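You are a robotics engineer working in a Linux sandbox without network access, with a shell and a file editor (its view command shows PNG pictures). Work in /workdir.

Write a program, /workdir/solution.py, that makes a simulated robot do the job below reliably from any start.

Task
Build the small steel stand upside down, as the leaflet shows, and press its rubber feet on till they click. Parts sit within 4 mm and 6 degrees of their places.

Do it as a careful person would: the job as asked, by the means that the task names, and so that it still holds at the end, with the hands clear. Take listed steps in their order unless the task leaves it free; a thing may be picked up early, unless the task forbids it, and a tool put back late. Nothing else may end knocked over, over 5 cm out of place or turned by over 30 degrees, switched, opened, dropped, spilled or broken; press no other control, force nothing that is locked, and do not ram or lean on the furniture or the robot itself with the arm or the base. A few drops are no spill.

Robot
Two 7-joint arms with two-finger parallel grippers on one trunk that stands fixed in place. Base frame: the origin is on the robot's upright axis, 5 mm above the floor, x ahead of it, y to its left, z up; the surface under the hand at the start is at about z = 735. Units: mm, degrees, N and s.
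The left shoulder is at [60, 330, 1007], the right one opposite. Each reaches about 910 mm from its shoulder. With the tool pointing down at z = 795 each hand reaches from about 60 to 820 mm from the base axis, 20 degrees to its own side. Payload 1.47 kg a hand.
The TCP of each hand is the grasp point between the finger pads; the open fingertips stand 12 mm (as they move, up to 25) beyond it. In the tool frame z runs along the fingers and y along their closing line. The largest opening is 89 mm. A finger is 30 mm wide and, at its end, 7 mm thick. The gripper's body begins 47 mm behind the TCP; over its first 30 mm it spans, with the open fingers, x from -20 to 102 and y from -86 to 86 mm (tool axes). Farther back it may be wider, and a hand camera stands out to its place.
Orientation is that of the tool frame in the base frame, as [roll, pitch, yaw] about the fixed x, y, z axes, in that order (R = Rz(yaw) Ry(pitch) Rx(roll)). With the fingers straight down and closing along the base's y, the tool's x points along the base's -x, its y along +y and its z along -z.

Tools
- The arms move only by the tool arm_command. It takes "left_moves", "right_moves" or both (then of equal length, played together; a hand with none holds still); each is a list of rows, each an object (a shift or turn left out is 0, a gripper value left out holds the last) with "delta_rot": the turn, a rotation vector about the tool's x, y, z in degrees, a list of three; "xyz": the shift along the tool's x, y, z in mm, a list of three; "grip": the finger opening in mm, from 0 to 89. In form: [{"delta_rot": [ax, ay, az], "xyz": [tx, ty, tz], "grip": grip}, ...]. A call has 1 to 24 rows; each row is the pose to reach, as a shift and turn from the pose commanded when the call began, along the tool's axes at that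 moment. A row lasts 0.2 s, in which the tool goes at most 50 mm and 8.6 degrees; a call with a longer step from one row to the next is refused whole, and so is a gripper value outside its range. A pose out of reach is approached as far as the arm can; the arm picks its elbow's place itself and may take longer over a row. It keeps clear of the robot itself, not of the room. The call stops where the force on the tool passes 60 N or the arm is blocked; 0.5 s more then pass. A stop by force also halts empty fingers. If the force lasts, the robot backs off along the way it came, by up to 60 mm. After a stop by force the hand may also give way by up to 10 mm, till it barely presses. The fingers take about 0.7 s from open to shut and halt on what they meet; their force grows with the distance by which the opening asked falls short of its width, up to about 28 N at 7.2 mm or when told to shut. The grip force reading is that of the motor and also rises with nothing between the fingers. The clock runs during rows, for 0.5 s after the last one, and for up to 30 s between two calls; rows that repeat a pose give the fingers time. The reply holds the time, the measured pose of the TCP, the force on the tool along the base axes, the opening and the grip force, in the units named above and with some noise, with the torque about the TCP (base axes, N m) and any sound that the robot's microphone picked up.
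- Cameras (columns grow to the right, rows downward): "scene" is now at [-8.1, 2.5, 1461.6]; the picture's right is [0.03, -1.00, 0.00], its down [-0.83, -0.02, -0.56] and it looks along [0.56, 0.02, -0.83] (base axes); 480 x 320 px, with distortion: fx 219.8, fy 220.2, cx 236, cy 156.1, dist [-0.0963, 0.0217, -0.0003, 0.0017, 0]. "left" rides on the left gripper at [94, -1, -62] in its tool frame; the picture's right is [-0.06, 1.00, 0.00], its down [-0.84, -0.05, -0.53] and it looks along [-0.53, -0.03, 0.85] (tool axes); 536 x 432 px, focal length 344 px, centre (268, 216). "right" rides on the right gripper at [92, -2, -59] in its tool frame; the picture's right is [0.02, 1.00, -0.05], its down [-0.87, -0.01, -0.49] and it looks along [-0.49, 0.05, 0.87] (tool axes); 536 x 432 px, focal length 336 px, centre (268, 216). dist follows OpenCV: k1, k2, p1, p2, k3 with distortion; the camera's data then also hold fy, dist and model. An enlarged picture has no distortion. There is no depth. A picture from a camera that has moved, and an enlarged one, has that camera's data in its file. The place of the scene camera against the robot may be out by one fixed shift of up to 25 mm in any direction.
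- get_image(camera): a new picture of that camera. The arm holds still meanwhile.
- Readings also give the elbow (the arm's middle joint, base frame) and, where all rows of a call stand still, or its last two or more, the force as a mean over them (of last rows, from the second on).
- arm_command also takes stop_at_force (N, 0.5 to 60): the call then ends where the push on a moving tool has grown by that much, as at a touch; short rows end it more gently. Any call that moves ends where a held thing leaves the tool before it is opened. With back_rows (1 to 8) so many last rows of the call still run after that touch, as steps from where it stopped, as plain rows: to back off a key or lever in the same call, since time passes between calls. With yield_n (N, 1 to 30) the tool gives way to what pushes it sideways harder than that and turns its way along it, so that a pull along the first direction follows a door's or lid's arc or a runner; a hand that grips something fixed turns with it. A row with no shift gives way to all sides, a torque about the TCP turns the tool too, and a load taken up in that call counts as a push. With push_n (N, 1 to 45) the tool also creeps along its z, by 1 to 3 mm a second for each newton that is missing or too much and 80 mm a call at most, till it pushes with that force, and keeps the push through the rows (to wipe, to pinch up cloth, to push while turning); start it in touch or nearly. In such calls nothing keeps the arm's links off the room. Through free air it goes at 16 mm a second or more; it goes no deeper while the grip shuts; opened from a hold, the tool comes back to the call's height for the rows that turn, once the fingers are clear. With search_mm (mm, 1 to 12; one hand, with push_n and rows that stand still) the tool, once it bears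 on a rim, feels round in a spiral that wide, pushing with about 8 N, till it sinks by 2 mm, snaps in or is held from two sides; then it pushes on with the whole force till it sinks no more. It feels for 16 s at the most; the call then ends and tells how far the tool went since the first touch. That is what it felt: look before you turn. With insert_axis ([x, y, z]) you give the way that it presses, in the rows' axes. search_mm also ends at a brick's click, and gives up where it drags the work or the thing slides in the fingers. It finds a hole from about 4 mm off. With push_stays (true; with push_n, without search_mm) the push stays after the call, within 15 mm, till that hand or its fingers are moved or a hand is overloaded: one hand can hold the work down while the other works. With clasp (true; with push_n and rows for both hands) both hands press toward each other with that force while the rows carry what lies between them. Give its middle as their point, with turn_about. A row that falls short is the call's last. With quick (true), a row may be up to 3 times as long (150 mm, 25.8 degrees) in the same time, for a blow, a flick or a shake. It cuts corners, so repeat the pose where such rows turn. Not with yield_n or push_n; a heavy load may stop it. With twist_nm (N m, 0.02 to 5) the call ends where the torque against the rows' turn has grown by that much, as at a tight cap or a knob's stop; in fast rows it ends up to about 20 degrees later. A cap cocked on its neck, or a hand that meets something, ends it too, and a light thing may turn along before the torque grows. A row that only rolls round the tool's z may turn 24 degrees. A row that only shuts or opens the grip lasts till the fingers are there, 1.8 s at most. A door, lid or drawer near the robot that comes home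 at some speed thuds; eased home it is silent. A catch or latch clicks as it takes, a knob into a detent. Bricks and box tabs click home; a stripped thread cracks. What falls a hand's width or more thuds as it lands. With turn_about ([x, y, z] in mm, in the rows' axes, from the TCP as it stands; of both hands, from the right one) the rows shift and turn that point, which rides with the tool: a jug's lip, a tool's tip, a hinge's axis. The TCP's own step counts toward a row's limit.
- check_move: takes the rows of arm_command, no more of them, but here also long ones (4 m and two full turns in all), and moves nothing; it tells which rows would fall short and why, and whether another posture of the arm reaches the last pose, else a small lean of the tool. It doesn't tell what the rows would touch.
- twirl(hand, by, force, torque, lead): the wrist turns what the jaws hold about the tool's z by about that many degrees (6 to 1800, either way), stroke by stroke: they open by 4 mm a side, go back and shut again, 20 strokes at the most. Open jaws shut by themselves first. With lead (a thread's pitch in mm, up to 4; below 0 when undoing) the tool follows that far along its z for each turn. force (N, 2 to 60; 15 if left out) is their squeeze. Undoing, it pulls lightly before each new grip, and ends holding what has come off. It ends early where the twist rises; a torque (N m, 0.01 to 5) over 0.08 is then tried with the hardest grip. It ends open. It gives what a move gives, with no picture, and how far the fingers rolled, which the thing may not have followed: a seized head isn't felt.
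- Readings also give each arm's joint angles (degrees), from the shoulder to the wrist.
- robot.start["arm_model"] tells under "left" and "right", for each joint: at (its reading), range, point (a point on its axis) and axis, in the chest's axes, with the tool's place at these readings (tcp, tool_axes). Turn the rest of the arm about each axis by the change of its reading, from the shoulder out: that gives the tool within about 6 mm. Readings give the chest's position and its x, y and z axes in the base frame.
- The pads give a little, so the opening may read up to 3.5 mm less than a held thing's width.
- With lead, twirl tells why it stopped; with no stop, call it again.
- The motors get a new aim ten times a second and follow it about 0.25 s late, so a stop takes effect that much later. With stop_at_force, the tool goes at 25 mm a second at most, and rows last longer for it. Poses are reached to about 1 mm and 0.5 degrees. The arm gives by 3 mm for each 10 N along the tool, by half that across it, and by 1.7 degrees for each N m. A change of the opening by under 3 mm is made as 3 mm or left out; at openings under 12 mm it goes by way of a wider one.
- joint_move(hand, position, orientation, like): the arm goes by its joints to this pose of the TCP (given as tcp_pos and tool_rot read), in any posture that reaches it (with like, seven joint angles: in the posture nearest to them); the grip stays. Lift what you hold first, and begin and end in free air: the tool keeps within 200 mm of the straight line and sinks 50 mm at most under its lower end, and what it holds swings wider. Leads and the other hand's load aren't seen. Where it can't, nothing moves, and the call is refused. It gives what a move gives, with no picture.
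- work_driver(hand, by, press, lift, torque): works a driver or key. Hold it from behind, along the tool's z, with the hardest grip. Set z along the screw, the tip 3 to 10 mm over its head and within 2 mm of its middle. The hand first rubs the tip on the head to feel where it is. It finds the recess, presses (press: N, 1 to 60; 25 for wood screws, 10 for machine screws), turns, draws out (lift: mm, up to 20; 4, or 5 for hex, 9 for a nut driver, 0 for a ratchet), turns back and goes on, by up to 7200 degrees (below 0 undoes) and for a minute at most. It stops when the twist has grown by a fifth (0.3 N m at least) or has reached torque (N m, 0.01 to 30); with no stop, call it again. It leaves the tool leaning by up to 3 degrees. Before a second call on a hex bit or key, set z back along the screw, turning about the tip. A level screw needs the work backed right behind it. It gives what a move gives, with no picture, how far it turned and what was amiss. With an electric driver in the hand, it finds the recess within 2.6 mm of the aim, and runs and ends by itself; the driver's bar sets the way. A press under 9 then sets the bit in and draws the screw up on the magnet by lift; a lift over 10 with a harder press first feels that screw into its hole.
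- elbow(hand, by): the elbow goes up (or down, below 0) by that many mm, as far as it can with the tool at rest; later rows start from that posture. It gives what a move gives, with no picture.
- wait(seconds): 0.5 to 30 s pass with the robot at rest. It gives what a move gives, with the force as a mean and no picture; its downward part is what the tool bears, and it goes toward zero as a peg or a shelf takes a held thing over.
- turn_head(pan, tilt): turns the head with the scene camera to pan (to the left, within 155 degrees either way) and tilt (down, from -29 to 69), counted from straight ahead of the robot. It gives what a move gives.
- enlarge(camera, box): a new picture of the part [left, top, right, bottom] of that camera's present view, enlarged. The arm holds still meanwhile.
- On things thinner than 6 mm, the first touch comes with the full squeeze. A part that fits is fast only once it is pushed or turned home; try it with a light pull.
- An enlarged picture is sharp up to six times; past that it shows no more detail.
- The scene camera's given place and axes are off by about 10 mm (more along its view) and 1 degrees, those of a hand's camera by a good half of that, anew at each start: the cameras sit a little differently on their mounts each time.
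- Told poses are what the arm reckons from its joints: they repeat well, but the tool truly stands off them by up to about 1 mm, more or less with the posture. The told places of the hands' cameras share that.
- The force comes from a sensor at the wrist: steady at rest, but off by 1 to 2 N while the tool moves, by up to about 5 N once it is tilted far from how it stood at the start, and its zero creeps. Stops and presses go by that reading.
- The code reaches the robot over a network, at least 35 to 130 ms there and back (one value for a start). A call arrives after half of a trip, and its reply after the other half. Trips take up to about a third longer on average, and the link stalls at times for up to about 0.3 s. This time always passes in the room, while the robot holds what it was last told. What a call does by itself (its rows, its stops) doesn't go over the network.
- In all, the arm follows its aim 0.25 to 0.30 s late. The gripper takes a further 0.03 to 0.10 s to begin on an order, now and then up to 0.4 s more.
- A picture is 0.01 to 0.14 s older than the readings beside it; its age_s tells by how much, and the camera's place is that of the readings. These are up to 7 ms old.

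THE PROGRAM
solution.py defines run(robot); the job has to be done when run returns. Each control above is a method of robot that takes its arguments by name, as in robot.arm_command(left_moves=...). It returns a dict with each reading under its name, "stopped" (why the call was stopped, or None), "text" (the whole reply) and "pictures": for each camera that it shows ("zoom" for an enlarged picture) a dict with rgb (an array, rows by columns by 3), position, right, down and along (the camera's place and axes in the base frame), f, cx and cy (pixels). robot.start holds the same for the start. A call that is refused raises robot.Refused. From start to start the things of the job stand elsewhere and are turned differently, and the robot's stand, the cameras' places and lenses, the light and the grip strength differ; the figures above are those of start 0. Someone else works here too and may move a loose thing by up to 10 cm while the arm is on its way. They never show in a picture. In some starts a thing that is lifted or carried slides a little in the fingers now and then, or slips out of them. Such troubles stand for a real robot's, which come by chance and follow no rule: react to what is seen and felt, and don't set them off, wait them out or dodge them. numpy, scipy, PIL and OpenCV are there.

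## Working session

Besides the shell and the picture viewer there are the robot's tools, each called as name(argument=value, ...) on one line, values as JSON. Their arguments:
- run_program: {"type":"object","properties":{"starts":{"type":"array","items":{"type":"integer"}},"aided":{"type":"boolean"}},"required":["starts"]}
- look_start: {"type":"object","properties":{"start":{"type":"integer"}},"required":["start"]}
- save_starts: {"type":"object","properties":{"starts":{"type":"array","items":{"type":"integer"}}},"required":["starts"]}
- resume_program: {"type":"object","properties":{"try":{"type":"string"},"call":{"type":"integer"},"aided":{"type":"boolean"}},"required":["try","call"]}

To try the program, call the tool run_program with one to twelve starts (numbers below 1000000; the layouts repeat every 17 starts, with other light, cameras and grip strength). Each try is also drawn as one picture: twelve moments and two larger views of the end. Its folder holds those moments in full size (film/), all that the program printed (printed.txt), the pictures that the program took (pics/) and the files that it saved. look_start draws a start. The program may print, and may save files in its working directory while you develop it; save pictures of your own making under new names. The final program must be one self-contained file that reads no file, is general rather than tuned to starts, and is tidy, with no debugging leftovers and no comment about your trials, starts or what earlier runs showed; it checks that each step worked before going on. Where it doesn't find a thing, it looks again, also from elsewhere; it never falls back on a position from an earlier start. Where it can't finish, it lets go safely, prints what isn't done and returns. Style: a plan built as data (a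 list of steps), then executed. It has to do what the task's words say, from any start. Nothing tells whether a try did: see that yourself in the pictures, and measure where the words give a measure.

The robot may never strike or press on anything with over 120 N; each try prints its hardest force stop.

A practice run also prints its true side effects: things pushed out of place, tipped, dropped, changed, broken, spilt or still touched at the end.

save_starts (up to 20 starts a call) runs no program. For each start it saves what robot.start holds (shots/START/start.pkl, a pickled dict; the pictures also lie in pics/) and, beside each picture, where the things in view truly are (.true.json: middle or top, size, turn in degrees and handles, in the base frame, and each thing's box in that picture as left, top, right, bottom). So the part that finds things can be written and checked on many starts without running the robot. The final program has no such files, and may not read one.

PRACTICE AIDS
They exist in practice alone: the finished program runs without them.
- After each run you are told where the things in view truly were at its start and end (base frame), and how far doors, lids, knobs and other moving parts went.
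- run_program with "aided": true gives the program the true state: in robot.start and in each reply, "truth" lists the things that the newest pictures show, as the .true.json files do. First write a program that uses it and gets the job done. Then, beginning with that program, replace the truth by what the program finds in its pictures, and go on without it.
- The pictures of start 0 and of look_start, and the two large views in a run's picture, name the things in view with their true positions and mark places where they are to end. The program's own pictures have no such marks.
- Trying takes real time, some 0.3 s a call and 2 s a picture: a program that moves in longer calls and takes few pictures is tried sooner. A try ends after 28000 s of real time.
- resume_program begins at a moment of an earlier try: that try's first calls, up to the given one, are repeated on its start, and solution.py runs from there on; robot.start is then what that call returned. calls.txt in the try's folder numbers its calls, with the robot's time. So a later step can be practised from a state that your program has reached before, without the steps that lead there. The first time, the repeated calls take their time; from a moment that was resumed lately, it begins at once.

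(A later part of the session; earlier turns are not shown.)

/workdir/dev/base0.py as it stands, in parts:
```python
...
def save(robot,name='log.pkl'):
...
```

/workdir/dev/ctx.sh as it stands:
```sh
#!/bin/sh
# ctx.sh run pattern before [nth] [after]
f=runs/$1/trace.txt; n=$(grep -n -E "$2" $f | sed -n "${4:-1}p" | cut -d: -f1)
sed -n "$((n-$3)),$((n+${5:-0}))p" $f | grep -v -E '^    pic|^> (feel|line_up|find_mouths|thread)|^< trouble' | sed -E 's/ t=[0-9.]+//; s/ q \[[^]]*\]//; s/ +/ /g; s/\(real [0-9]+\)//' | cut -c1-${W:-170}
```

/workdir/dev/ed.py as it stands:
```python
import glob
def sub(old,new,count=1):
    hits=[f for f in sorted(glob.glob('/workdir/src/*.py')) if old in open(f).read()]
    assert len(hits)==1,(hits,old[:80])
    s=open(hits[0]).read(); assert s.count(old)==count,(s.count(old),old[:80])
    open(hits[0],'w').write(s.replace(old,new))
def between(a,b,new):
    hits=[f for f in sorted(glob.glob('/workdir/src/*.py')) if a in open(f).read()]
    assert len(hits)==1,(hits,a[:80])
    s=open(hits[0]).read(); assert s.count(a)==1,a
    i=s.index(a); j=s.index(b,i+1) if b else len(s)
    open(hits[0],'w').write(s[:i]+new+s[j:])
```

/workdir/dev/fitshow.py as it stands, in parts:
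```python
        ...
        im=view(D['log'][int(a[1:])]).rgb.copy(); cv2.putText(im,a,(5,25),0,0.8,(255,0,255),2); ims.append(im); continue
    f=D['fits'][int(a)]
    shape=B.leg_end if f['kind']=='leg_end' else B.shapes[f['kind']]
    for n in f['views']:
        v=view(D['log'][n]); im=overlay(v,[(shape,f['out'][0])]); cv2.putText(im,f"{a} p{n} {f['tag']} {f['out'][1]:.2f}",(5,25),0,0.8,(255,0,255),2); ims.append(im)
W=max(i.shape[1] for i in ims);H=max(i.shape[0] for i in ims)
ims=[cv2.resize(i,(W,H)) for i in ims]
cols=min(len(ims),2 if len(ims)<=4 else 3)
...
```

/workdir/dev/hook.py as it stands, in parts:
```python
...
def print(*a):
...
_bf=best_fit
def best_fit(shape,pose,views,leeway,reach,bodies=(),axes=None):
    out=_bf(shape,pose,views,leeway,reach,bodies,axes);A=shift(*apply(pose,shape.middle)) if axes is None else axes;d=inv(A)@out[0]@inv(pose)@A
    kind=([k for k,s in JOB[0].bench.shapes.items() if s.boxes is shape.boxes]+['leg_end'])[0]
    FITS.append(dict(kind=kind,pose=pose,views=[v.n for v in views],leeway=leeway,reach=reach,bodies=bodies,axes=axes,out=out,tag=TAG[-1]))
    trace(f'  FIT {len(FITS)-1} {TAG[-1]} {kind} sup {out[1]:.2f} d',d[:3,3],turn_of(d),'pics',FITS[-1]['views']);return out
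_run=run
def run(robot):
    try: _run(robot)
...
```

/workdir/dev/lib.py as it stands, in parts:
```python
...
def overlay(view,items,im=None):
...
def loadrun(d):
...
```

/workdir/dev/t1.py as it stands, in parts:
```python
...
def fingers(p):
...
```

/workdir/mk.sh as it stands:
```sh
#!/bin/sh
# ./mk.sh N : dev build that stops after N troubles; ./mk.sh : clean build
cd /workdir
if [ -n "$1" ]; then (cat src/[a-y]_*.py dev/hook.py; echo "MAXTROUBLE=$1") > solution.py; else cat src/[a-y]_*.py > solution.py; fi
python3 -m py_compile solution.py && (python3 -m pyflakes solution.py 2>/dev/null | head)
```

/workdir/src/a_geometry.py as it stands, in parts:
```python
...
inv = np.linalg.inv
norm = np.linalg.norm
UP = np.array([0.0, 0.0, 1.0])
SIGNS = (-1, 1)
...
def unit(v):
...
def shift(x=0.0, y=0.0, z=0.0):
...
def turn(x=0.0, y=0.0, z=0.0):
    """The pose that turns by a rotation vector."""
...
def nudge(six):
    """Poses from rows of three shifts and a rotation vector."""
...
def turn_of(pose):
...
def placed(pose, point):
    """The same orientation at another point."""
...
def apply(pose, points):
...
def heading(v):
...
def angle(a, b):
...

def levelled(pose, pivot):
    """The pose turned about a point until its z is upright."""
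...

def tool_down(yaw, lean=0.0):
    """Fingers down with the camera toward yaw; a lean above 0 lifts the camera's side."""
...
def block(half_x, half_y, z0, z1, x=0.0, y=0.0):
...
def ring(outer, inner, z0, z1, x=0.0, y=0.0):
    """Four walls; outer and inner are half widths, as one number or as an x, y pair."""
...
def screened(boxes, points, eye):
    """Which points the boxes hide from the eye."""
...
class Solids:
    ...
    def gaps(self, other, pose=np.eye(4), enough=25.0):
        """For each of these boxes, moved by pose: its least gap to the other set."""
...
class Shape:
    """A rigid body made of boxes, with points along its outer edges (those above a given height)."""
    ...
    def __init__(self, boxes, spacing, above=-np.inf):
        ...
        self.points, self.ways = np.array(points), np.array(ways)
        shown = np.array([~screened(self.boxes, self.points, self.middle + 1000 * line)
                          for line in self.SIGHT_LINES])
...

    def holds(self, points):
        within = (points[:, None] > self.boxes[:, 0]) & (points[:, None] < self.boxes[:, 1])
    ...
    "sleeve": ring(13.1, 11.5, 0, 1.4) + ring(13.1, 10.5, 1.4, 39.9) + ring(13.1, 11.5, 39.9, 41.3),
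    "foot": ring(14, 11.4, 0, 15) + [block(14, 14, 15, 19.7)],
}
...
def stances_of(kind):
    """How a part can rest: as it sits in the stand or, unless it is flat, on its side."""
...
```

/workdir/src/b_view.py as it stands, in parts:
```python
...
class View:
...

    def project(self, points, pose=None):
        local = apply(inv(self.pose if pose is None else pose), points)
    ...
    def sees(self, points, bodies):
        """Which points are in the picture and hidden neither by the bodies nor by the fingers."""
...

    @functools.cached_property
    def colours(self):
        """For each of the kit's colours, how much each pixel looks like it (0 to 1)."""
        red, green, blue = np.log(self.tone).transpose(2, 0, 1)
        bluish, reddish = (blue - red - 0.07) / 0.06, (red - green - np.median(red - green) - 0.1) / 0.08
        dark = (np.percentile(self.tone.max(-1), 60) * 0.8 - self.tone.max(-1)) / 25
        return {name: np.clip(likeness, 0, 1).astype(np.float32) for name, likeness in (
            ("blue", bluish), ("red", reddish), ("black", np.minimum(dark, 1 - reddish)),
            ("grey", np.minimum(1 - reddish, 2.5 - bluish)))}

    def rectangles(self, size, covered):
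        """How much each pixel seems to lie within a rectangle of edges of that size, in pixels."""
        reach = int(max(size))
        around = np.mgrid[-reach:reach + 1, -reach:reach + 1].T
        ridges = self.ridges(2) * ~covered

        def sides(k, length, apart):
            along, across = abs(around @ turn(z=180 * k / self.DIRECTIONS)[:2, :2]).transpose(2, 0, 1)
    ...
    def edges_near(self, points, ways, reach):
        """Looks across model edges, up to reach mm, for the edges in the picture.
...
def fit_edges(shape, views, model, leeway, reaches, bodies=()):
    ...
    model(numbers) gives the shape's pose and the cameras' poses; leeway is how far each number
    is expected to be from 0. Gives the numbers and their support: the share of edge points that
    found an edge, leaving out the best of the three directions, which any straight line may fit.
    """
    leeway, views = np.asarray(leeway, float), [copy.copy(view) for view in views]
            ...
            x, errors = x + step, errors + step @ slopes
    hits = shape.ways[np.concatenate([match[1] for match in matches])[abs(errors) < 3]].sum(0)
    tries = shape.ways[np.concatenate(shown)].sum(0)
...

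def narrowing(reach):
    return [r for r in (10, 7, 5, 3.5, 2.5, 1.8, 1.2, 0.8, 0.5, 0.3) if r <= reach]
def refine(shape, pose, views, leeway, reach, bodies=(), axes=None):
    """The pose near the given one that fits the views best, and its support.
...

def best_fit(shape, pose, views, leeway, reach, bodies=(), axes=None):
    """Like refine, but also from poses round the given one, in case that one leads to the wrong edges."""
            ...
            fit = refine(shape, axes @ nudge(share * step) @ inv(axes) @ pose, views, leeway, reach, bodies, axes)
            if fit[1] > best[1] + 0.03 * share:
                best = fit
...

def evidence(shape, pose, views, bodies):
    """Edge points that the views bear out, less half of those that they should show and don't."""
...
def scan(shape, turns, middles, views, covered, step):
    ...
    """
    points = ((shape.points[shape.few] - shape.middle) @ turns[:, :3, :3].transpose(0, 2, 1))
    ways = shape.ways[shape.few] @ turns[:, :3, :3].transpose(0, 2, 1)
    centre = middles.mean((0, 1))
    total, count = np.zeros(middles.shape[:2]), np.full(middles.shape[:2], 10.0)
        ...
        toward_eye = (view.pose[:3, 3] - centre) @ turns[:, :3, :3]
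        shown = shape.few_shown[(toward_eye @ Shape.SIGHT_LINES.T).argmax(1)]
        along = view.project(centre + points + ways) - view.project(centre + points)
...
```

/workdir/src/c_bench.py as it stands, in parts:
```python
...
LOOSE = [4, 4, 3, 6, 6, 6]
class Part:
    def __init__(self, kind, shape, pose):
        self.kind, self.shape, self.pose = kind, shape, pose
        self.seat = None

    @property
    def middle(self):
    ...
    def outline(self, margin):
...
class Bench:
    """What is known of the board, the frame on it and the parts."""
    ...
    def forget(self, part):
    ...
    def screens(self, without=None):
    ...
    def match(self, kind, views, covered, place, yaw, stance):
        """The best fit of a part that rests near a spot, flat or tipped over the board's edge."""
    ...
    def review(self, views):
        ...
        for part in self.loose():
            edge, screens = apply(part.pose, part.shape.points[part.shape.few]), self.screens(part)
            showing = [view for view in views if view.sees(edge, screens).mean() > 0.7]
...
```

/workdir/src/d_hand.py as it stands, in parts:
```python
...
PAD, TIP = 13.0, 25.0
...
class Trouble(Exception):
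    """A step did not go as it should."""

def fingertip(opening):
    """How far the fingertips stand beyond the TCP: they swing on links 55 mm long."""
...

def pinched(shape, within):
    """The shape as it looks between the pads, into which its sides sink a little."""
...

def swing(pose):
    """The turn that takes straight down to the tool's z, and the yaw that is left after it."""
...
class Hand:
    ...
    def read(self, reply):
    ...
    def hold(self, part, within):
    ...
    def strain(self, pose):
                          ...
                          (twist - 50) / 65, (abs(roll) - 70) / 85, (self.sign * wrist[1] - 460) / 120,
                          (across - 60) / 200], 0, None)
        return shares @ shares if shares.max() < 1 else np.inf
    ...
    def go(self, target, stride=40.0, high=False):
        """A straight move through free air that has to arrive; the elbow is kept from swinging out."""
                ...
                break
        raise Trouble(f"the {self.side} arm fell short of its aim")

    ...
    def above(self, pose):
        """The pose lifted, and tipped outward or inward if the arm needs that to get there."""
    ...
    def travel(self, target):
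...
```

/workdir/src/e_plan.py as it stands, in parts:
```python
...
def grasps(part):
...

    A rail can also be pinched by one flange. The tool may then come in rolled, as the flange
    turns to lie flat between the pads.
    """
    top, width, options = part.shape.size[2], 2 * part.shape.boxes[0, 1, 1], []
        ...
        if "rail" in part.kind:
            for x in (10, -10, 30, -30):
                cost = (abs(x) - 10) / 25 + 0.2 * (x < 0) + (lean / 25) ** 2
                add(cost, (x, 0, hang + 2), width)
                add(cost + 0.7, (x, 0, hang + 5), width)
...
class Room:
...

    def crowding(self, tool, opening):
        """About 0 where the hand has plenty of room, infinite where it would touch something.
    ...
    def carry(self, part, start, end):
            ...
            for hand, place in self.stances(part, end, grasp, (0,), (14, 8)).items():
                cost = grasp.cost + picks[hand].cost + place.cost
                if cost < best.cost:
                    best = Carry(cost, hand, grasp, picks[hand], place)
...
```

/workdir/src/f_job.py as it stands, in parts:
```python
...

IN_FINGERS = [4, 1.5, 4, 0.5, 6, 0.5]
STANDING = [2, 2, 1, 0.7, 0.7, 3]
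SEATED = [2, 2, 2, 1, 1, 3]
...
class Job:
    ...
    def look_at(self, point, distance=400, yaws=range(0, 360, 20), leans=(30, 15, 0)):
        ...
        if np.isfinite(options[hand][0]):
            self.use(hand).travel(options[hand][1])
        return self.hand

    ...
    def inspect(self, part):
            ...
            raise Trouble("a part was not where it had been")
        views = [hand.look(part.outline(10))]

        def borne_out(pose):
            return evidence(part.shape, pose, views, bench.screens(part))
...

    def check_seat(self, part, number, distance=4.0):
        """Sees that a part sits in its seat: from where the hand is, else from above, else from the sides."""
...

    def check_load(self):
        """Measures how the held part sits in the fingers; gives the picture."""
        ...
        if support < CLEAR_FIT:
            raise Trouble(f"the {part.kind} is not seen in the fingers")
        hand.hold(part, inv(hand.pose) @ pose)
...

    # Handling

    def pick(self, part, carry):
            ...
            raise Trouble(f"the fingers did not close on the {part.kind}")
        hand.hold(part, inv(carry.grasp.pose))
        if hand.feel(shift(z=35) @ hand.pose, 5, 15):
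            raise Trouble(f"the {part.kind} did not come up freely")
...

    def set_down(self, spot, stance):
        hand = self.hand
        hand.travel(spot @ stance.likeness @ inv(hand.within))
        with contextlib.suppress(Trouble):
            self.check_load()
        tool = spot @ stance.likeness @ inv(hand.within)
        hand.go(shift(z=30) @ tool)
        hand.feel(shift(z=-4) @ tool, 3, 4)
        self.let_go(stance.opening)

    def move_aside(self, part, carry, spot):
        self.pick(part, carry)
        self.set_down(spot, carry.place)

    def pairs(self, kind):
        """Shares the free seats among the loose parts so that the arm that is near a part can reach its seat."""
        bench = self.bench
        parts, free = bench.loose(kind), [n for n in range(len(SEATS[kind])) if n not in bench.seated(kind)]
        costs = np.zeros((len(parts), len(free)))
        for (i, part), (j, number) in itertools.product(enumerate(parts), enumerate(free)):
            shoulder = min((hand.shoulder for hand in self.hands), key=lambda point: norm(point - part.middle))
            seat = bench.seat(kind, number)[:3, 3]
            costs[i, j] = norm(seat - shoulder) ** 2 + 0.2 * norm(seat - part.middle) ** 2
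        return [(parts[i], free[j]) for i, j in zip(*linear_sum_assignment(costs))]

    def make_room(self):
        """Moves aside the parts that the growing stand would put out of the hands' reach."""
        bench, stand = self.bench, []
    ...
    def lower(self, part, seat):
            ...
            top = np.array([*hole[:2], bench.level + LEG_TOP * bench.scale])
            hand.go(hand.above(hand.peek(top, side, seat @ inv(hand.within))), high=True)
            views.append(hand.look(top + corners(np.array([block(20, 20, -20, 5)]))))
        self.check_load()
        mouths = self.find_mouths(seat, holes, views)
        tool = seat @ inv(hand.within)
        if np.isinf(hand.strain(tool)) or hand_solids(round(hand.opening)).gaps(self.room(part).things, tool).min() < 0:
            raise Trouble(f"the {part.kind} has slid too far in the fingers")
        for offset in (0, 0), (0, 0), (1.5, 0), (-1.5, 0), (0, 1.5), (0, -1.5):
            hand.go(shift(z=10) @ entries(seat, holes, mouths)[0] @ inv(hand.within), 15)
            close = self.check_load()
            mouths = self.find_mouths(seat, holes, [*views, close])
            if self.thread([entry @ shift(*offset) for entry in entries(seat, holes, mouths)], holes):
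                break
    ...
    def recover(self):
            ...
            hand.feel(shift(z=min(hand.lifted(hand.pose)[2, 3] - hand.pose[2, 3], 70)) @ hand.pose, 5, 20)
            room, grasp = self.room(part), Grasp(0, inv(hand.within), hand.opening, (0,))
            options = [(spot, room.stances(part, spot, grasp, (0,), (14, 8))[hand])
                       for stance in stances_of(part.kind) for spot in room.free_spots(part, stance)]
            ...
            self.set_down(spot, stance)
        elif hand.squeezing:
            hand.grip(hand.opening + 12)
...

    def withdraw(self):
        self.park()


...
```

```bash
cd /workdir && cat > /tmp/p.py <<'EOF'
exec(open('/workdir/dev/ed.py').read())
between("def pinched(shape, within):","def swing(pose):",'''class HeldShape(Shape):
    """A shape between the pads. Its edges that touch them can't be told from theirs, and are left out."""

    def __init__(self, shape, within):
        super().__init__(shape.boxes, np.clip(shape.radius / 25, 1.2, 2.5))
        x, _, z = apply(within, self.points).T
        free = (abs(x) > 16) | (z > TIP + 0.5) | (abs(self.points[:, 1]) < self.boxes[0, 1, 1] - 0.1)
        self.points, self.ways = self.points[free], self.ways[free]

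    @staticmethod
    def support(hits, tries):
        """Often only one direction of edge is in view, so all of them count."""
        weights = 1 / np.sqrt(tries + 1)
        return hits @ weights / (tries @ weights + 0.5)


''')
between("        shown = np.array([~screened(self.boxes, self.points, self.middle + 1000","    def holds(",'''
    @functools.cached_property
    def sketch(self):
        """A few of the points that are often in view, their ways, and along which sight lines they show."""
        shown = np.array([~screened(self.boxes, self.points, self.middle + 1000 * line)
                          for line in self.SIGHT_LINES])
        often = np.flatnonzero(shown.mean(0) > 0.25)
        few = often[np.linspace(0, len(often) - 1, 72).astype(int)]
        return self.points[few], self.ways[few], shown[:, few]

    @staticmethod
    def support(hits, tries):
        """The share of points that found an edge, less the best direction, which any straight line may fit."""
        weaker = np.argsort(hits / (tries + 5))[:2]
        return hits[weaker].sum() / (tries[weaker].sum() + 8)

''')
between("    hits = shape.ways[np.concatenate","def narrowing",'''    hits = np.concatenate([match[1] for match in matches])[abs(errors) < 3]
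    return x * leeway, shape.support(shape.ways[hits].sum(0), shape.ways[np.concatenate(shown)].sum(0))


''')
sub('''is expected to be from 0. Gives the numbers and their support: the share of edge points that
    found an edge, leaving out the best of the three directions, which any straight line may fit.
''','''is expected to be from 0. Gives the numbers and how well the views support them (0 to 1).
''')
sub('''    points = ((shape.points[shape.few] - shape.middle) @ turns[:, :3, :3].transpose(0, 2, 1))
    ways = shape.ways[shape.few] @ turns[:, :3, :3].transpose(0, 2, 1)
''','''    points, ways, showing = shape.sketch
    points, ways = (each @ turns[:, :3, :3].transpose(0, 2, 1) for each in (points - shape.middle, ways))
''')
sub("shape.few_shown[(toward_eye","showing[(toward_eye")
sub("part.shape.points[part.shape.few]","part.shape.sketch[0]")
sub('"foot": ring(14, 11.4, 0, 15) + [block(14, 14, 15, 19.7)],','"foot": ring(14, 11.4, 0, 14.8) + [block(14, 14, 15.3, 19.7)],')
sub("(across - 60) / 200","(across - 50) / 170")
sub('''def fingertip(opening):''','''class FellShort(Trouble):
    """The arm did not get all the way."""


def fingertip(opening):''')
sub('raise Trouble(f"the {self.side} arm fell short','raise FellShort(f"the {self.side} arm fell short')
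sub('''            self.use(hand).travel(options[hand][1])
''','''            with contextlib.suppress(FellShort):
                self.use(hand).travel(options[hand][1])
''')
between("def levelled(pose, pivot):","def tool_down",'''def levelled(pose, pivot, most):
    """The pose turned about a point until one of its axes is upright, unless that is too far a turn."""
    axis = max([*pose[:3, :3].T, *-pose[:3, :3].T], key=lambda axis: axis[2])
    righting = unit(np.cross(axis, UP)) * angle(axis, UP) * (angle(axis, UP) < most)
    return shift(*pivot) @ turn(*righting) @ shift(*-pivot) @ pose


''')
sub('''        self.seat = None

''','''        self.seat, self.tried = None, []

''')
between("            for x in (10, -10, 30, -30):","                add(cost, (x, 0, hang + 2)",'''            for aside, cost in (0, 0), (-20, 0.5), (20, 0.8), (-40, 1.0), (-55, 1.4):
                x, cost = max(10, part.shape.size[0] / 2 - 95) + aside, cost + (lean / 25) ** 2
''')
sub('''    A rail can also be pinched by one flange. The tool may then come in rolled, as the flange
    turns to lie flat between the pads.
''','''    A rail is best held where the camera sees one of its holes. It can also be pinched by one
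    flange; the tool may then come in rolled, as the flange turns to lie flat between the pads.
''')
sub('''                cost = grasp.cost + picks[hand].cost + place.cost
''','''                failures = sum(tried.hand is hand and angle(tried.grasp.pose[:3, 2], grasp.pose[:3, 2]) < 5
                               for tried in part.tried)
                cost = grasp.cost + picks[hand].cost + place.cost + 0.7 * failures
''')
sub('''            self.pick(part, carry)
            self.insert(''','''            part.tried.append(carry)
            self.pick(part, carry)
            self.insert(''')
between("        views = [hand.look(part.outline(10))]\n\n        def borne_out","    def check_seat",'''        views = [hand.look(part.outline(10)), *self.side_views(part)]
        if not self.sight(part, views, LOOSE):
            bench.forget(part)
            raise Trouble(f"the {part.kind} was not where it seemed to be")
        as_known, flipped = (evidence(part.shape, pose, views, bench.screens(part))
                             for pose in (part.pose, part.pose @ part.shape.flip))
        if part.kind != "sleeve" and flipped > as_known + 0.03 * part.upright * abs(as_known):
            part.pose = part.pose @ part.shape.flip
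            self.sight(part, views, LOOSE)
        part.pose = levelled(part.pose, part.middle, min(5, np.degrees(3.2 / part.shape.radius)))

    def side_views(self, part):
        """Two slanting views from opposite sides; of a part that lies, they show its ends."""
        axis = part.pose[:3, 2] if abs(part.pose[2, 2]) < 0.9 else np.cross(UP, part.middle - self.hand.shoulder)
        return [self.look_at(part.middle, 340, heading(axis) + end + np.arange(-45, 46, 15), (-5, 10))
                .look(part.outline(10)) for end in (0, 180)]

''')
between("    def check_load(self):","    # Handling",'''    def check_load(self, target=None):
        """Measures how the held part sits in the fingers; gives the last picture.

        With a target, it looks before and after going there, to see the part against two backgrounds.
        A small part's pictures tell little of its distance, so it is taken to have slid downward
        unless another way fits clearly better.
        """
        hand, part = self.hand, self.hand.load
        views = [hand.look(part.outline(16))]
        if target is not None:
            hand.go(target, 10)
            views = [views[0].carried_to(hand.pose), hand.look(part.outline(16))]
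        pads = hand.pose @ shift(z=PAD)
        pads = pads @ turn(y=heading(-pads[2, [2, 0]]))
        fit = functools.partial(best_fit, HeldShape(part.shape, hand.within), part.pose, views,
                                reach=5, bodies=self.bench.screens(part), axes=pads, margin=0.06)
        fits = [fit(IN_FINGERS)] + [fit(SLID)] * (part.shape.radius < 50)
        pose, support = fits[0] if fits[0][1] > fits[-1][1] + 0.15 else fits[-1]
        if support < CLEAR_FIT:
            raise Trouble(f"the {part.kind} is not seen in the fingers")
        hand.hold(part, inv(hand.pose) @ pose)
        return views[-1]

''')
sub("IN_FINGERS = [4, 1.5, 4, 0.5, 6, 0.5]\n","IN_FINGERS = [4, 1.5, 4, 0.1, 6, 0.1]\nSLID = [0.01, 1.5, 4, 0.01, 0.01, 0.01]\n")
sub("def best_fit(shape, pose, views, leeway, reach, bodies=(), axes=None):","def best_fit(shape, pose, views, leeway, reach, bodies=(), axes=None, margin=0.03):")
sub("best[1] + 0.03 * share:","best[1] + margin:")
sub('''    def project(self, points, pose=None):''','''    def carried_to(self, tool):
        """The same picture of what the hand holds, as if taken with the hand at another pose."""
        view = copy.copy(self)
        view.pose, view.fingers = tool @ inv(self.fingers[1]) @ self.pose, (self.fingers[0], tool)
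        return view

    def project(self, points, pose=None):''')
sub('''        hand.hold(part, inv(carry.grasp.pose))
''','''        x, _, z = (inv(hand.pose) @ part.pose @ stance.tool)[:3, 3]
        hand.hold(part, shift(x, 0, z) @ inv(carry.grasp.pose))
''')
sub('''            hand.go(hand.above(hand.peek(top, side, seat @ inv(hand.within))), high=True)
''','''            with contextlib.suppress(FellShort):
                hand.go(hand.above(hand.peek(top, side, seat @ inv(hand.within))), high=True)
''')
between("        self.check_load()\n        mouths = self.find_mouths(seat, holes, views)","            if self.thread(",'''        mouths = self.find_mouths(seat, holes, views)
        for offset in (0, 0), (0, 0), (1.5, 0), (-1.5, 0), (0, 1.5), (0, -1.5):
            entering = entries(seat, holes, mouths)[0] @ inv(hand.within)
            hand.go(shift(z=30) @ entering, 15)
            mouths = self.find_mouths(seat, holes, [*views, self.check_load(shift(z=14) @ entering)])
            if self.room(part).touches(seat @ inv(hand.within), round(hand.opening)):
                raise Trouble(f"the {part.kind} has slid too far in the fingers")
''')
sub('''    def crowding(self''','''    def touches(self, tool, opening):
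        return hand_solids(opening).gaps(self.things, tool).min() < 0

    def crowding(self''')
between("    def set_down(self","    def move_aside",'''    def set_down(self, spot, stance):
        hand, spot = self.hand, spot @ stance.likeness
        hand.travel(spot @ inv(hand.within))
        with contextlib.suppress(NotSeen):
            self.check_load(shift(z=40) @ spot @ inv(hand.within))
        hand.feel(shift(z=-5) @ spot @ inv(hand.within), 3, 4)
        self.let_go(stance.opening)

    def put_back(self):
        """Sets the held part down on a free spot of the board: flat if the grip allows, else as it hangs."""
        hand, part = self.hand, self.hand.load
        room, grasp = self.room(part), Grasp(0, inv(hand.within), hand.opening, (0,))
        spots = [spot for stance in stances_of(part.kind) for spot in room.free_spots(part, stance)]
        if not spots:
            raise Trouble(f"there is no place to set the {part.kind} down")
        options = [(spot, room.stances(part, shift(z=5) @ spot, grasp, (0,), (14, 8))[hand]) for spot in spots]
        spot, stance = min(options, key=lambda option: option[1].cost - 3 * option[0][2, 2])
        if np.isfinite(stance.cost):
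            self.set_down(spot, stance)
            return
        tool = min((placed(tool_down(heading(spot[:, 1]) + yaw), apply(spot, part.shape.middle))
                    for spot in spots for yaw in (90, -90)), key=hand.strain)
        hand.travel(tool)
        hand.feel(tool, 5, 4)
        self.let_go(hand.opening + 12)

''')
sub('''def fingertip(opening):''','''class NotSeen(Trouble):
    """The pictures don't show the part in the fingers."""


def fingertip(opening):''')
sub('raise Trouble(f"the {part.kind} is not seen in the fingers")','raise NotSeen(f"the {part.kind} is not seen in the fingers")')
between("            room, grasp = self.room(part), Grasp(0, inv(hand.within), hand.opening, (0,))\n            options = [(spot, room.stances(part, spot","        elif hand.squeezing","            self.put_back()\n")
between("def run(robot):",None,'''def attempt(job, refusal, name, step, *arguments):
    """Carries out one step of the plan, trying again after a mishap; tells whether it is done."""
    for tries in range(TRIES):
        try:
            if tries:
                job.recover()
            step(job, *arguments)
            return True
        except (Trouble, refusal) as trouble:
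            print(f"{name}: {trouble}")
    return False


def run(robot):
    job = Job(robot)
    for done, step in enumerate(PLAN):
        if not attempt(job, robot.Refused, *step):
            attempt(job, robot.Refused, "let go", Job.withdraw)
            print("Not done:", "; ".join(name for name, *_ in PLAN[done:]))
            return
    print("The stand is built and its feet are pressed on.")
''')
sub('''    def withdraw(self):
''','''    def withdraw(self):
        self.recover()
''')
EOF
python3 /tmp/p.py; sed -i 's/def best_fit(shape,pose,views,leeway,reach,bodies=(),axes=None):/def best_fit(shape,pose,views,leeway,reach,bodies=(),axes=None,**k):/; s/_bf(shape,pose,views,leeway,reach,bodies,axes)/_bf(shape,pose,views,leeway,reach,bodies,axes,**k)/; s/if s.boxes is shape.boxes\]/if shape is not JOB[0].bench.leg_end and np.array_equal(s.boxes,shape.boxes)]/; s/out=out,tag=TAG\[-1\]))/out=out,tag=TAG[-1],held=isinstance(shape,HeldShape)))/' dev/hook.py
python3 - <<'EOF'
s=open('/workdir/dev/fitshow.py').read()
s=s.replace("v=view(D['log'][n]); im=overlay","v=view(D['log'][n])\n        if f.get('held'): T=D['log'][f['views'][-1]]['fingers'][1]; v=v.carried_to(T); shape=HeldShape(shape,inv(T)@f['pose'])\n        im=overlay")
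s=s.replace("f=D['fits'][int(a)]","f=D['fits'][int(a.rstrip('l'))]").replace("for n in f['views']:","for n in f['views'][-1 if a[-1]=='l' else 0:]:")
open('/workdir/dev/fitshow.py','w').write(s)
EOF
./mk.sh 5; cat > /tmp/t.py <<'EOF'
exec(open('/workdir/dev/lib.py').read())
for r,ns in (('014_start17',(15,17,134,136,143,145,151,153,155,159,113)),('014_start2',(46,53,57,61))):
  D=loadrun('/workdir/runs/'+r); B=Bench(D['F'],D['s'])
  for n in ns:
        f=D['fits'][n];v=view(D['log'][f['views'][0]]);T=v.fingers[1];t=time.time();sh=HeldShape(B.shapes[f['kind']],inv(T)@f['pose'])
        A=f['axes'];A=A@turn(y=heading(-A[2,[2,0]]));o=[]
        for lw in IN_FINGERS,SLID:
            pose,sup=best_fit(sh,f['pose'],[v],lw,5,f['bodies'],A,0.06);d=inv(A)@pose@inv(f['pose'])@A;o+=[f"{sup:.2f}",d[:3,3].round(1),turn_of(d)[1].round(1)]
        print(n,f['kind'],*o,A[2,2].round(2),round(time.time()-t,1))
EOF
python3 /tmp/t.py; cd dev; python3 t6.py 24 25 32 | grep -E 'foot|sleeve'
```

```text
15 leg 0.79 [ 0.2 -0.3 -0.3] -0.3 0.75 [-0.   0.   0.1] -0.0 -1.0 0.3
17 leg 0.79 [-0.8 -0.2 -0.1] 0.4 0.79 [-0.  -0.2  0.2] 0.0 -1.0 0.3
134 foot 0.81 [-1.1  0.9  1.1] -2.1 0.54 [0.  0.6 0. ] -0.0 -1.0 0.3
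136 foot 0.67 [-0.8 -0.7  0.4] -1.5 0.63 [ 0.  -0.5 -0.4] 0.0 -1.0 0.3
143 foot 0.82 [-0.8  0.4 -0.3] -2.5 0.38 [-0.   0.2 -0.3] -0.0 -1.0 0.3
145 foot 0.80 [ 0.5  0.3 -0.3] 0.3 0.80 [-0.   0.2  0. ] 0.0 -1.0 0.3
151 foot 0.70 [-0.2 -0.2  1. ] -1.8 0.65 [ 0.  -0.1  0.4] -0.0 -1.0 0.3
153 foot 0.73 [ 0.  -0.5 -0.4] 0.7 0.72 [-0.  -0.4 -0.1] 0.0 -1.0 0.2
155 foot 0.80 [ 0.3  0.1 -1. ] 2.1 0.55 [-0.  -0.1 -0.2] 0.0 -1.0 0.2
159 foot 0.82 [-1.4 -0.7 -0.1] -2.4 0.52 [-0.  -0.6 -0.3] -0.0 -1.0 0.3
113 sleeve 0.94 [ 0.2 -0.2 -0.1] 0.2 0.87 [ 0.  -0.1 -0.1] 0.0 -1.0 0.0
46 long rail 0.93 [-1.8 -0.3  1.1] -0.2 0.71 [ 0.  -0.4  1.6] 0.0 -1.0 0.1
53 long rail 0.93 [ 0.  -0.5  0.4] 0.1 0.92 [ 0.  -0.5  0.4] 0.0 -1.0 0.0
57 long rail 0.74 [-0.4  0.1  4.9] -0.8 0.65 [-0.   0.1  5.4] -0.0 -1.0 0.3
61 long rail 0.68 [ 0.5 -0.1 -4.2] -0.1 0.71 [-0.  -0.   6.2] -0.0 -1.0 0.3
foot 80 0.2+1.4s [0.78 c9 m9 e1] [0.71 c9 m9 e2] [0.67 c9 m9 e2] [0.60 c9 m7 e2] [0.50 c5 m4 e56]
sleeve 29 2.7+2.0s [0.71 c10 m4 e2] [0.70 c10 m7 e2] [0.70 c10 m8 e2] [0.64 c10 m7 e2] [0.29 c10 m3 e176]
foot 81 0.2+1.5s [0.73 c8 m8 e1] [0.69 c9 m9 e1] [0.61 c9 m8 e1] [0.55 c9 m7 e2] [0.23 c9 m4 e510]
sleeve 26 2.6+1.9s [0.63 c10 m7 e2] [0.64 c10 m7 e2] [0.63 c10 m7 e1] [0.58 c10 m7 e2] [0.32 c10 m3 e65]
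foot 65 0.2+1.3s [0.71 c9 m8 e1] [0.70 c9 m9 e2] [0.68 c9 m8 e1] [0.56 c9 m8 e2] [0.44 c5 m5 e358]
sleeve 32 2.6+1.8s [0.74 c10 m5 e1] [0.71 c10 m8 e1] [0.67 c10 m6 e0] [0.66 c10 m9 e1] [0.30 c10 m3 e272]
```

```bash
cd /workdir && cat > /tmp/t2.py <<'EOF'
exec(open('/workdir/dev/lib.py').read())
D=loadrun('/workdir/runs/014_start2'); B=Bench(D['F'],D['s'])
for n in 57,61:
    f=D['fits'][n];v=view(D['log'][f['views'][0]]);T=v.fingers[1];sh=HeldShape(B.shapes[f['kind']],inv(T)@f['pose']);A=f['axes'];o=[]
    for x in (-8,-4,0,4,8):
      for z in range(-4,14,2):
        pose,sup=refine(sh,A@shift(x,0,z)@inv(A)@f['pose'],[v],IN_FINGERS,1.2,f['bodies'],A);d=inv(A)@pose@inv(f['pose'])@A;o.append((round(sup,2),x,z,d[:3,3].round(1).tolist(),turn_of(d)[1].round(1)))
    print(n,*sorted(o)[::-1][:3])
D=loadrun('/workdir/runs/014_start17'); s=D['s']
fits=[D['fits'][n] for n in (134,143,151,159,133,142,150,158)]
V=[view(D['log'][f['views'][0]]) for f in fits]
def model(g0,g1,h,c): return np.array(ring(14,11.4,0,g0)+[block(c,c,g1,h)])*s
def score(p,show=False):
    out=[];base=Shape(model(*p),1.2);ims=[]
    for f,v in zip(fits,V):
        sh=HeldShape(base,inv(v.fingers[1])@f['pose']) if f['tag']=='insert' else base
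        pose,sup=refine(sh,f['pose'],[v],[2,2,2,0.01,0.01,0.01],2.5)
        P=apply(pose,sh.points);W=sh.ways@pose[:3,:3].T;seen=v.sees(P,[(sh.boxes,pose)])
        px,n,fo=v.edges_near(P[seen],W[seen],0.5); e=((px-v.project(P[seen]))*n).sum(1)
        out.append((fo*np.exp(-e**2/2)).mean())
        if show: print(round(sup,2),(inv(v.fingers[1])@pose)[:3,3]-(inv(v.fingers[1])@f['pose'])[:3,3],end='; ')
    return np.mean(out)
p=np.array([14.8,15.3,19.7,13.8]);b=score(p,True);print(b)
for st in (0.4,0.2,0.1):
    for it in range(2):
        for dv in ([1,1,0,0],[0,0,1,0],[0,0,0,1],[0,0,1,-.5],[0,1,0,0]):
            for sg in (1,-1):
                while True:
                    q=p+sg*st*np.array(dv)
                    if q[1]-q[0]<0.1 or q[3]>14.01: break
                    c=score(q)
                    if c>b: p,b=q,c
                    else: break
    print(p,b)
score(p,True)
EOF
python3 /tmp/t2.py
```

```text
57 (np.float64(0.76), 0, 12, [1.7, -0.8, 11.2], np.float64(-0.5)) (np.float64(0.74), 0, 8, [-0.4, 0.2, 5.0], np.float64(-0.8)) (np.float64(0.74), 0, 6, [-0.4, 0.1, 5.0], np.float64(-0.8))
61 (np.float64(0.73), 0, 6, [-1.3, 0.0, 5.9], np.float64(-0.9)) (np.float64(0.72), 0, 12, [0.4, -0.8, 12.1], np.float64(-0.7)) (np.float64(0.69), 0, 8, [-0.1, 0.0, 5.9], np.float64(-0.9))
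0.67 [ 0.73  1.33 -0.51]; 0.6 [-0.9   0.25  0.53]; 0.71 [-1.42 -0.31  2.08]; 0.62 [-1.38 -0.73  0.96]; 0.72 [ 0.73  0.42 -1.94]; 0.69 [ 0.68  0.6  -2.12]; 0.72 [-0.13 -0.68 -0.11]; 0.65 [-0.28 -0.68 -1.23]; 0.6244605187881755
[14.  14.5 19.7 14. ] 0.7385090538099937
[14.2 14.7 20.1 13.9] 0.7877406999072785
[14.2 14.7 20.1 13.9] 0.7877406999072785
0.71 [-0.44  1.13  0.8 ]; 0.7 [-0.16  0.23 -0.83]; 0.73 [-0.51 -0.26  1.15]; 0.82 [ 0.23 -0.49 -0.89]; 0.88 [ 0.12  0.37 -0.79]; 0.88 [ 0.04  0.57 -0.96]; 0.8 [-0.44 -0.66  0.41]; 0.84 [-0.85 -0.65 -0.05]; 
```

```bash
cd /workdir && cat > /tmp/t2.py <<'EOF'
exec(open('/workdir/dev/lib.py').read())
D=loadrun('/workdir/runs/014_start2'); B=Bench(D['F'],D['s']);ims=[]
f=D['fits'][61];v=view(D['log'][f['views'][0]]);T=v.fingers[1];sh=HeldShape(B.shapes[f['kind']],inv(T)@f['pose']);A=f['axes'];o=[]
for x in (-8,-4,0,4,8):
  for z in range(-4,14,2):
    for p in (-6,-3,0,3,6):
        pose,sup=refine(sh,A@shift(x,0,z)@turn(y=p)@inv(A)@f['pose'],[v],IN_FINGERS,1.2,f['bodies'],A);d=inv(A)@pose@inv(f['pose'])@A;o.append((float(round(sup,2)),x,z,d[:3,3].round(1).tolist(),float(turn_of(d)[1].round(1))))
print(sorted(o)[::-1][:3])
g=(255*(v.rgb/255.)**0.7).astype(np.uint8)
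ims=[g]
for z in 6,12:
    pose,sup=refine(sh,A@shift(0,0,z)@inv(A)@f['pose'],[v],IN_FINGERS,1.2,f['bodies'],A);ims.append(overlay(v,[(sh,pose)],g.copy()))
Image.fromarray(cv2.resize(np.hstack([i[:,170:390] for i in ims]),None,fx=2,fy=2,interpolation=cv2.INTER_CUBIC)).save('/tmp/m.png')
EOF
python3 /tmp/t2.py
```

```text
[(0.73, 0, 6, [-1.3, 0.0, 5.9], -0.9), (0.72, 0, 12, [0.4, -0.8, 12.1], -0.7), (0.69, 0, 8, [-0.1, 0.0, 5.9], -0.9)]
```

View /tmp/m.png

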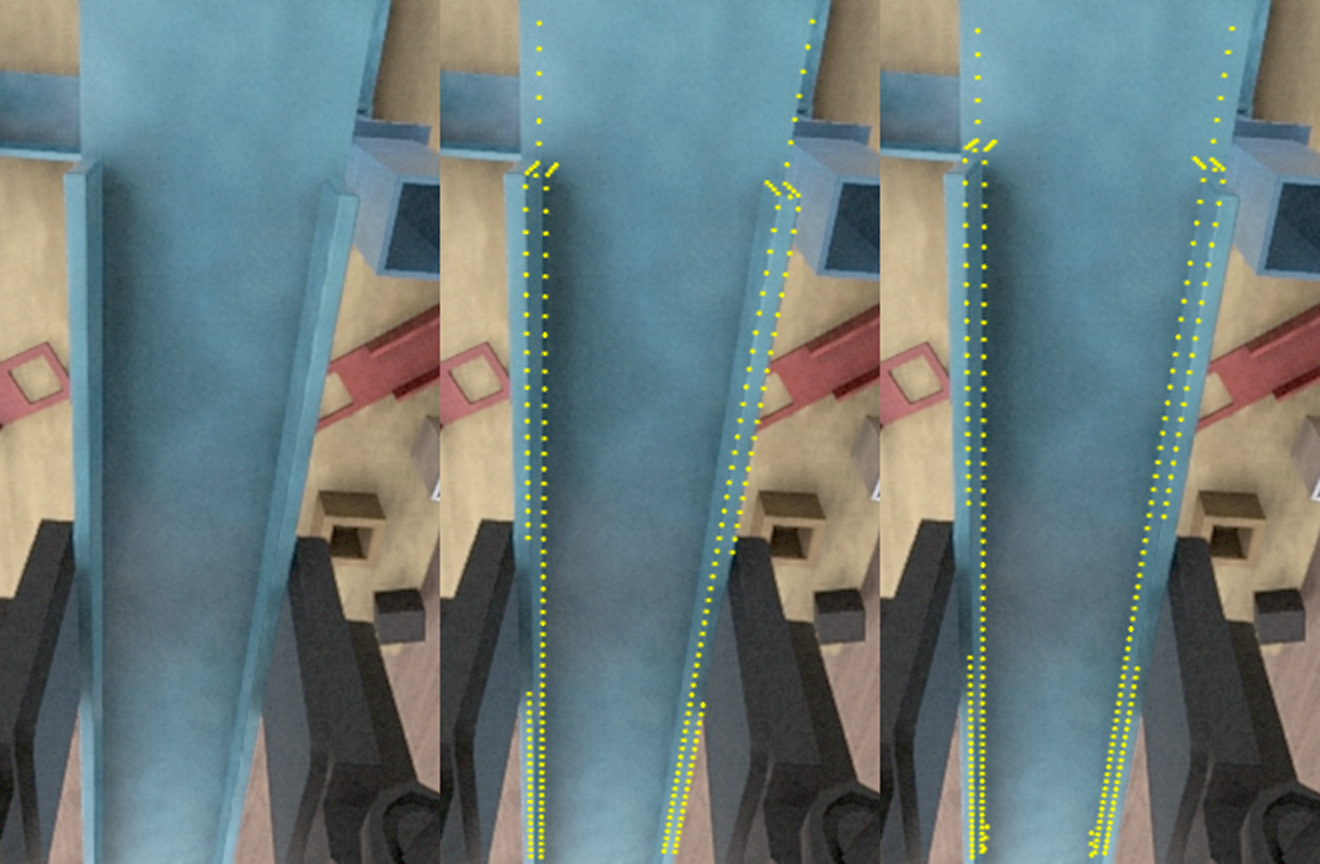

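```bash
cd /workdir && cat > /tmp/t2.py <<'EOF'
exec(open('/workdir/dev/lib.py').read())
D=loadrun('/workdir/runs/014_start2'); B=Bench(D['F'],D['s']);rng=np.random.default_rng(0)
for n in 46,47,53,54,57,58,61:
    f=D['fits'][n];v=view(D['log'][f['views'][0]]);T=v.fingers[1];sh=HeldShape(B.shapes[f['kind']],inv(T)@f['pose']);A=f['axes'];o=[]
    for k in range(120):
        pose,sup=refine(sh,A@nudge(rng.normal(size=6)*[3,1,3,1,2,1.5])@inv(A)@f['pose'],[v],[4,1.5,4,2,6,2],1.8,f['bodies'],A);d=inv(A)@pose@inv(f['pose'])@A;o.append((float(round(sup,2)),d[:3,3].round(1).tolist(),turn_of(d).round(1).tolist()))
    print(n,sorted(o)[::-1][:2])
EOF
python3 /tmp/t2.py; dev/ctx.sh 014_start2 'FIT 61 ' 24 | cut -c1-110
```

```text
46 [(0.93, [-0.7, -0.2, 1.0], [1.2, -0.3, -0.3]), (0.93, [-2.0, -0.3, 1.1], [0.2, -0.3, -0.3])]
47 [(0.77, [0.8, -0.5, 1.5], [0.6, 0.2, -0.4]), (0.76, [-1.5, -0.5, 1.5], [0.7, 0.2, -0.4])]
53 [(0.93, [0.0, -0.5, 0.3], [-0.4, 0.1, -0.2]), (0.93, [0.0, -0.5, 0.3], [-0.4, 0.1, -0.2])]
54 [(0.84, [-0.2, -0.4, 0.7], [-0.0, 0.4, -0.3]), (0.81, [-2.5, -1.4, 5.9], [0.0, 0.2, -0.3])]
57 [(0.93, [0.6, -1.0, 0.1], [-0.5, 0.0, -0.3]), (0.89, [2.0, -1.0, 0.1], [-0.6, 0.0, -0.3])]
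58 [(0.85, [-0.3, -0.7, 3.5], [-0.1, 1.3, -0.3]), (0.84, [-0.3, -0.6, 3.5], [-0.1, 1.3, -0.3])]
61 [(0.94, [-0.4, -1.1, 1.1], [-0.5, -0.0, -0.2]), (0.93, [-0.4, -1.1, 1.1], [-0.4, -0.0, -0.2])]
 r #347 [ 483.8 -432.4 990. ] tilt [-0.2 -0.1] yaw -2.3 d427 ey-340 F [ 0.3 -0.1 0. ] o 43.9 
 r #348 [ 483.7 -432.5 990. ] tilt [-0.2 -0.1] yaw -2.7 d427 ey-340 F [ 0. -0.3 0. ] o 51.1 
 r #349 [ 483.4 -432.6 826.5] tilt [-0.2 -0.1] yaw -2.7 d365 ey-344 F [ 0. -0.3 0.2] o 51.1 
 FIT 60 pick long rail sup 0.58 d [ 0.19 1.41 -0.27] [-0. -0. 0.08] pics [98]
 r #351 [ 483.6 -431.2 781.5] tilt [0.4 0.1] yaw -2.7 d361 ey-346 F [ 0.4 -0.4 0.3] o 51.1 
< feel False [-0.61 0.18 0.36] [ 0.4 0.08 -0.06]
 r #352 [ 484.8 -430.9 781.4] tilt [ 0.3 -0. ] yaw -2.3 d361 ey-346 F [-0.1 0. 0.2] o 30.8 
 r #353 [ 484.3 -430.7 816.5] tilt [ 0.3 -0. ] yaw -2.2 d365 ey-344 F [ 0.1 -0.3 -2.5] o 30.4 
< feel False [-0.5 0.2 0.1] [ 0. -0. 0.1]
> insert long rail 0 
 r #354 [ 484.7 -431. 992.2] tilt [0.2 0.3] yaw -2.3 d430 ey-340 F [ 0.2 -0.1 -2.4] o 30.4 
 r #355 [573. -65.4 992.4] tilt [-0.2 0. ] yaw 86.9 d553 ey-273 F [ 0.2 0.2 -2.3] o 30.4 
 r #356 [621.7 -17.2 992.7] tilt [-0.3 0.1] yaw 86.8 d614 ey-236 F [-0.1 -0.5 -2.2] o 30.4 
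 r #358 [530.7 -19.2 992.4] tilt [-0.2 0. ] yaw 86.8 d541 ey-266 F [ 0.3 -0.4 -1.8] o 30.4 
 r #360 [ 612.2 -229.6 991.6] tilt [0.2 0.2] yaw 87.1 d538 ey-312 F [ 0.3 0.1 -2.1] o 30.4 
 r #362 [ 519.4 -233.1 992.2] tilt [-0.2 0.1] yaw 87.1 d458 ey-320 F [ 0.5 -0.1 -2.2] o 30.4 
 FIT 61 insert long rail sup 0.10 d [ 5.61 -0. 1.18] [-0.04 -0.04 0.96] pics [103]
```

```bash
cd /workdir && cat > /tmp/p.py <<'EOF'
exec(open('/workdir/dev/ed.py').read())
sub('ring(14, 11.4, 0, 14.8) + [block(14, 14, 15.3, 19.7)]','ring(14, 11.4, 0, 14.2) + [block(13.95, 13.95, 14.7, 20.0)]')
between("def best_fit(","def evidence",'''def best_fit(shape, pose, views, leeway, reach, bodies=(), axes=None, thrift=0.008):
    """Like refine, but also from poses round the given one, in case that one leads to the wrong edges.

    thrift is the support that a fit has to gain for each of the first few mm that it moves the shape.
    """
    axes = shift(*apply(pose, shape.middle)) if axes is None else axes
    scatter = np.random.default_rng(0).normal(size=(20, 6)) * leeway
    steps = [np.zeros(6)] + [s * step for step in np.diag(leeway) if step.max() >= 1 for s in SIGNS]

    def merit(fit):
        return fit[1] - thrift * min(norm(apply(fit[0] - pose, shape.points), axis=1).mean(), 4)

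    best = refine(shape, pose, views, leeway, 1.8, bodies, axes)
    for from_best, offsets, reach in (False, steps, reach), (False, 0.5 * scatter, 1.8), (True, 0.3 * scatter[:10], 1.2):
        for offset in offsets:
            if best[1] < 0.88:
                start = axes @ nudge(offset) @ inv(axes) @ (best[0] if from_best else pose)
                best = max(best, refine(shape, start, views, leeway, reach, bodies, axes), key=merit)
    return best


''')
sub("axes=pads, margin=0.06)","axes=pads, thrift=0.02)")
sub("IN_FINGERS = [4, 1.5, 4, 0.1, 6, 0.1]","IN_FINGERS = [4, 1.5, 4, 0.2, 4, 0.2]")
sub("part.shape.size[0] / 2 - 95","part.shape.size[0] / 2 - 100")
EOF
python3 /tmp/p.py; sed -i 's/A,0.06)/A,0.02)/' /tmp/t.py; python3 /tmp/t.py; ./mk.sh 5
```

```text
15 leg 0.80 [ 0.2 -0.3 -0.3] -0.3 0.76 [0. 0. 0.] -0.0 -1.0 0.8
17 leg 0.80 [-0.8 -0.2 -0.1] 0.4 0.81 [-0.  -0.2  0.1] -0.0 -1.0 0.8
134 foot 0.71 [-0.2  1.2  0.4] 0.2 0.71 [0.  1.2 0.4] -0.0 -1.0 0.7
136 foot 0.75 [-0.1 -0.4 -0.2] 0.8 0.63 [ 0.  -0.5 -0.4] 0.0 -1.0 0.7
143 foot 0.71 [ 0.2  0.7 -1. ] -0.1 0.70 [ 0.   0.7 -1. ] -0.0 -1.0 0.7
145 foot 0.82 [ 0.6  0.3 -0.5] 2.4 0.50 [ 0.   0.2 -0.6] -0.0 -1.0 0.7
151 foot 0.79 [-0.2  0.1  0.8] 0.3 0.78 [-0.  -0.7  0.9] 0.0 -1.0 0.7
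153 foot 0.80 [-0.  -0.6 -0.5] 2.7 0.64 [-0.  -0.1  0.1] -0.0 -1.0 0.8
155 foot 0.83 [ 0.2  0.2 -1.1] 4.0 0.46 [ 0.   0.5 -1.4] -0.0 -1.0 0.7
159 foot 0.85 [ 1.4 -0.4 -0.9] 0.3 0.73 [ 0.  -0.4 -0.6] -0.0 -1.0 0.9
113 sleeve 0.93 [ 0.2 -0.2 -0.1] 0.2 0.93 [ 0.  -0.1 -0.1] -0.0 -1.0 0.2
46 long rail 0.93 [-1.9 -0.3  1.1] -0.2 0.72 [-0.  -0.4  1.6] -0.0 -1.0 0.5
53 long rail 0.93 [ 0.  -0.4  0.3] 0.1 0.92 [ 0.  -0.5  0.4] 0.0 -1.0 0.0
57 long rail 0.93 [ 0.6 -1.   0.1] -0.0 0.78 [ 0.  -1.   0.4] -0.0 -1.0 0.6
61 long rail 0.93 [-0.4 -1.   1.1] -0.1 0.82 [-0.  -1.1  1.3] -0.0 -1.0 0.6
```

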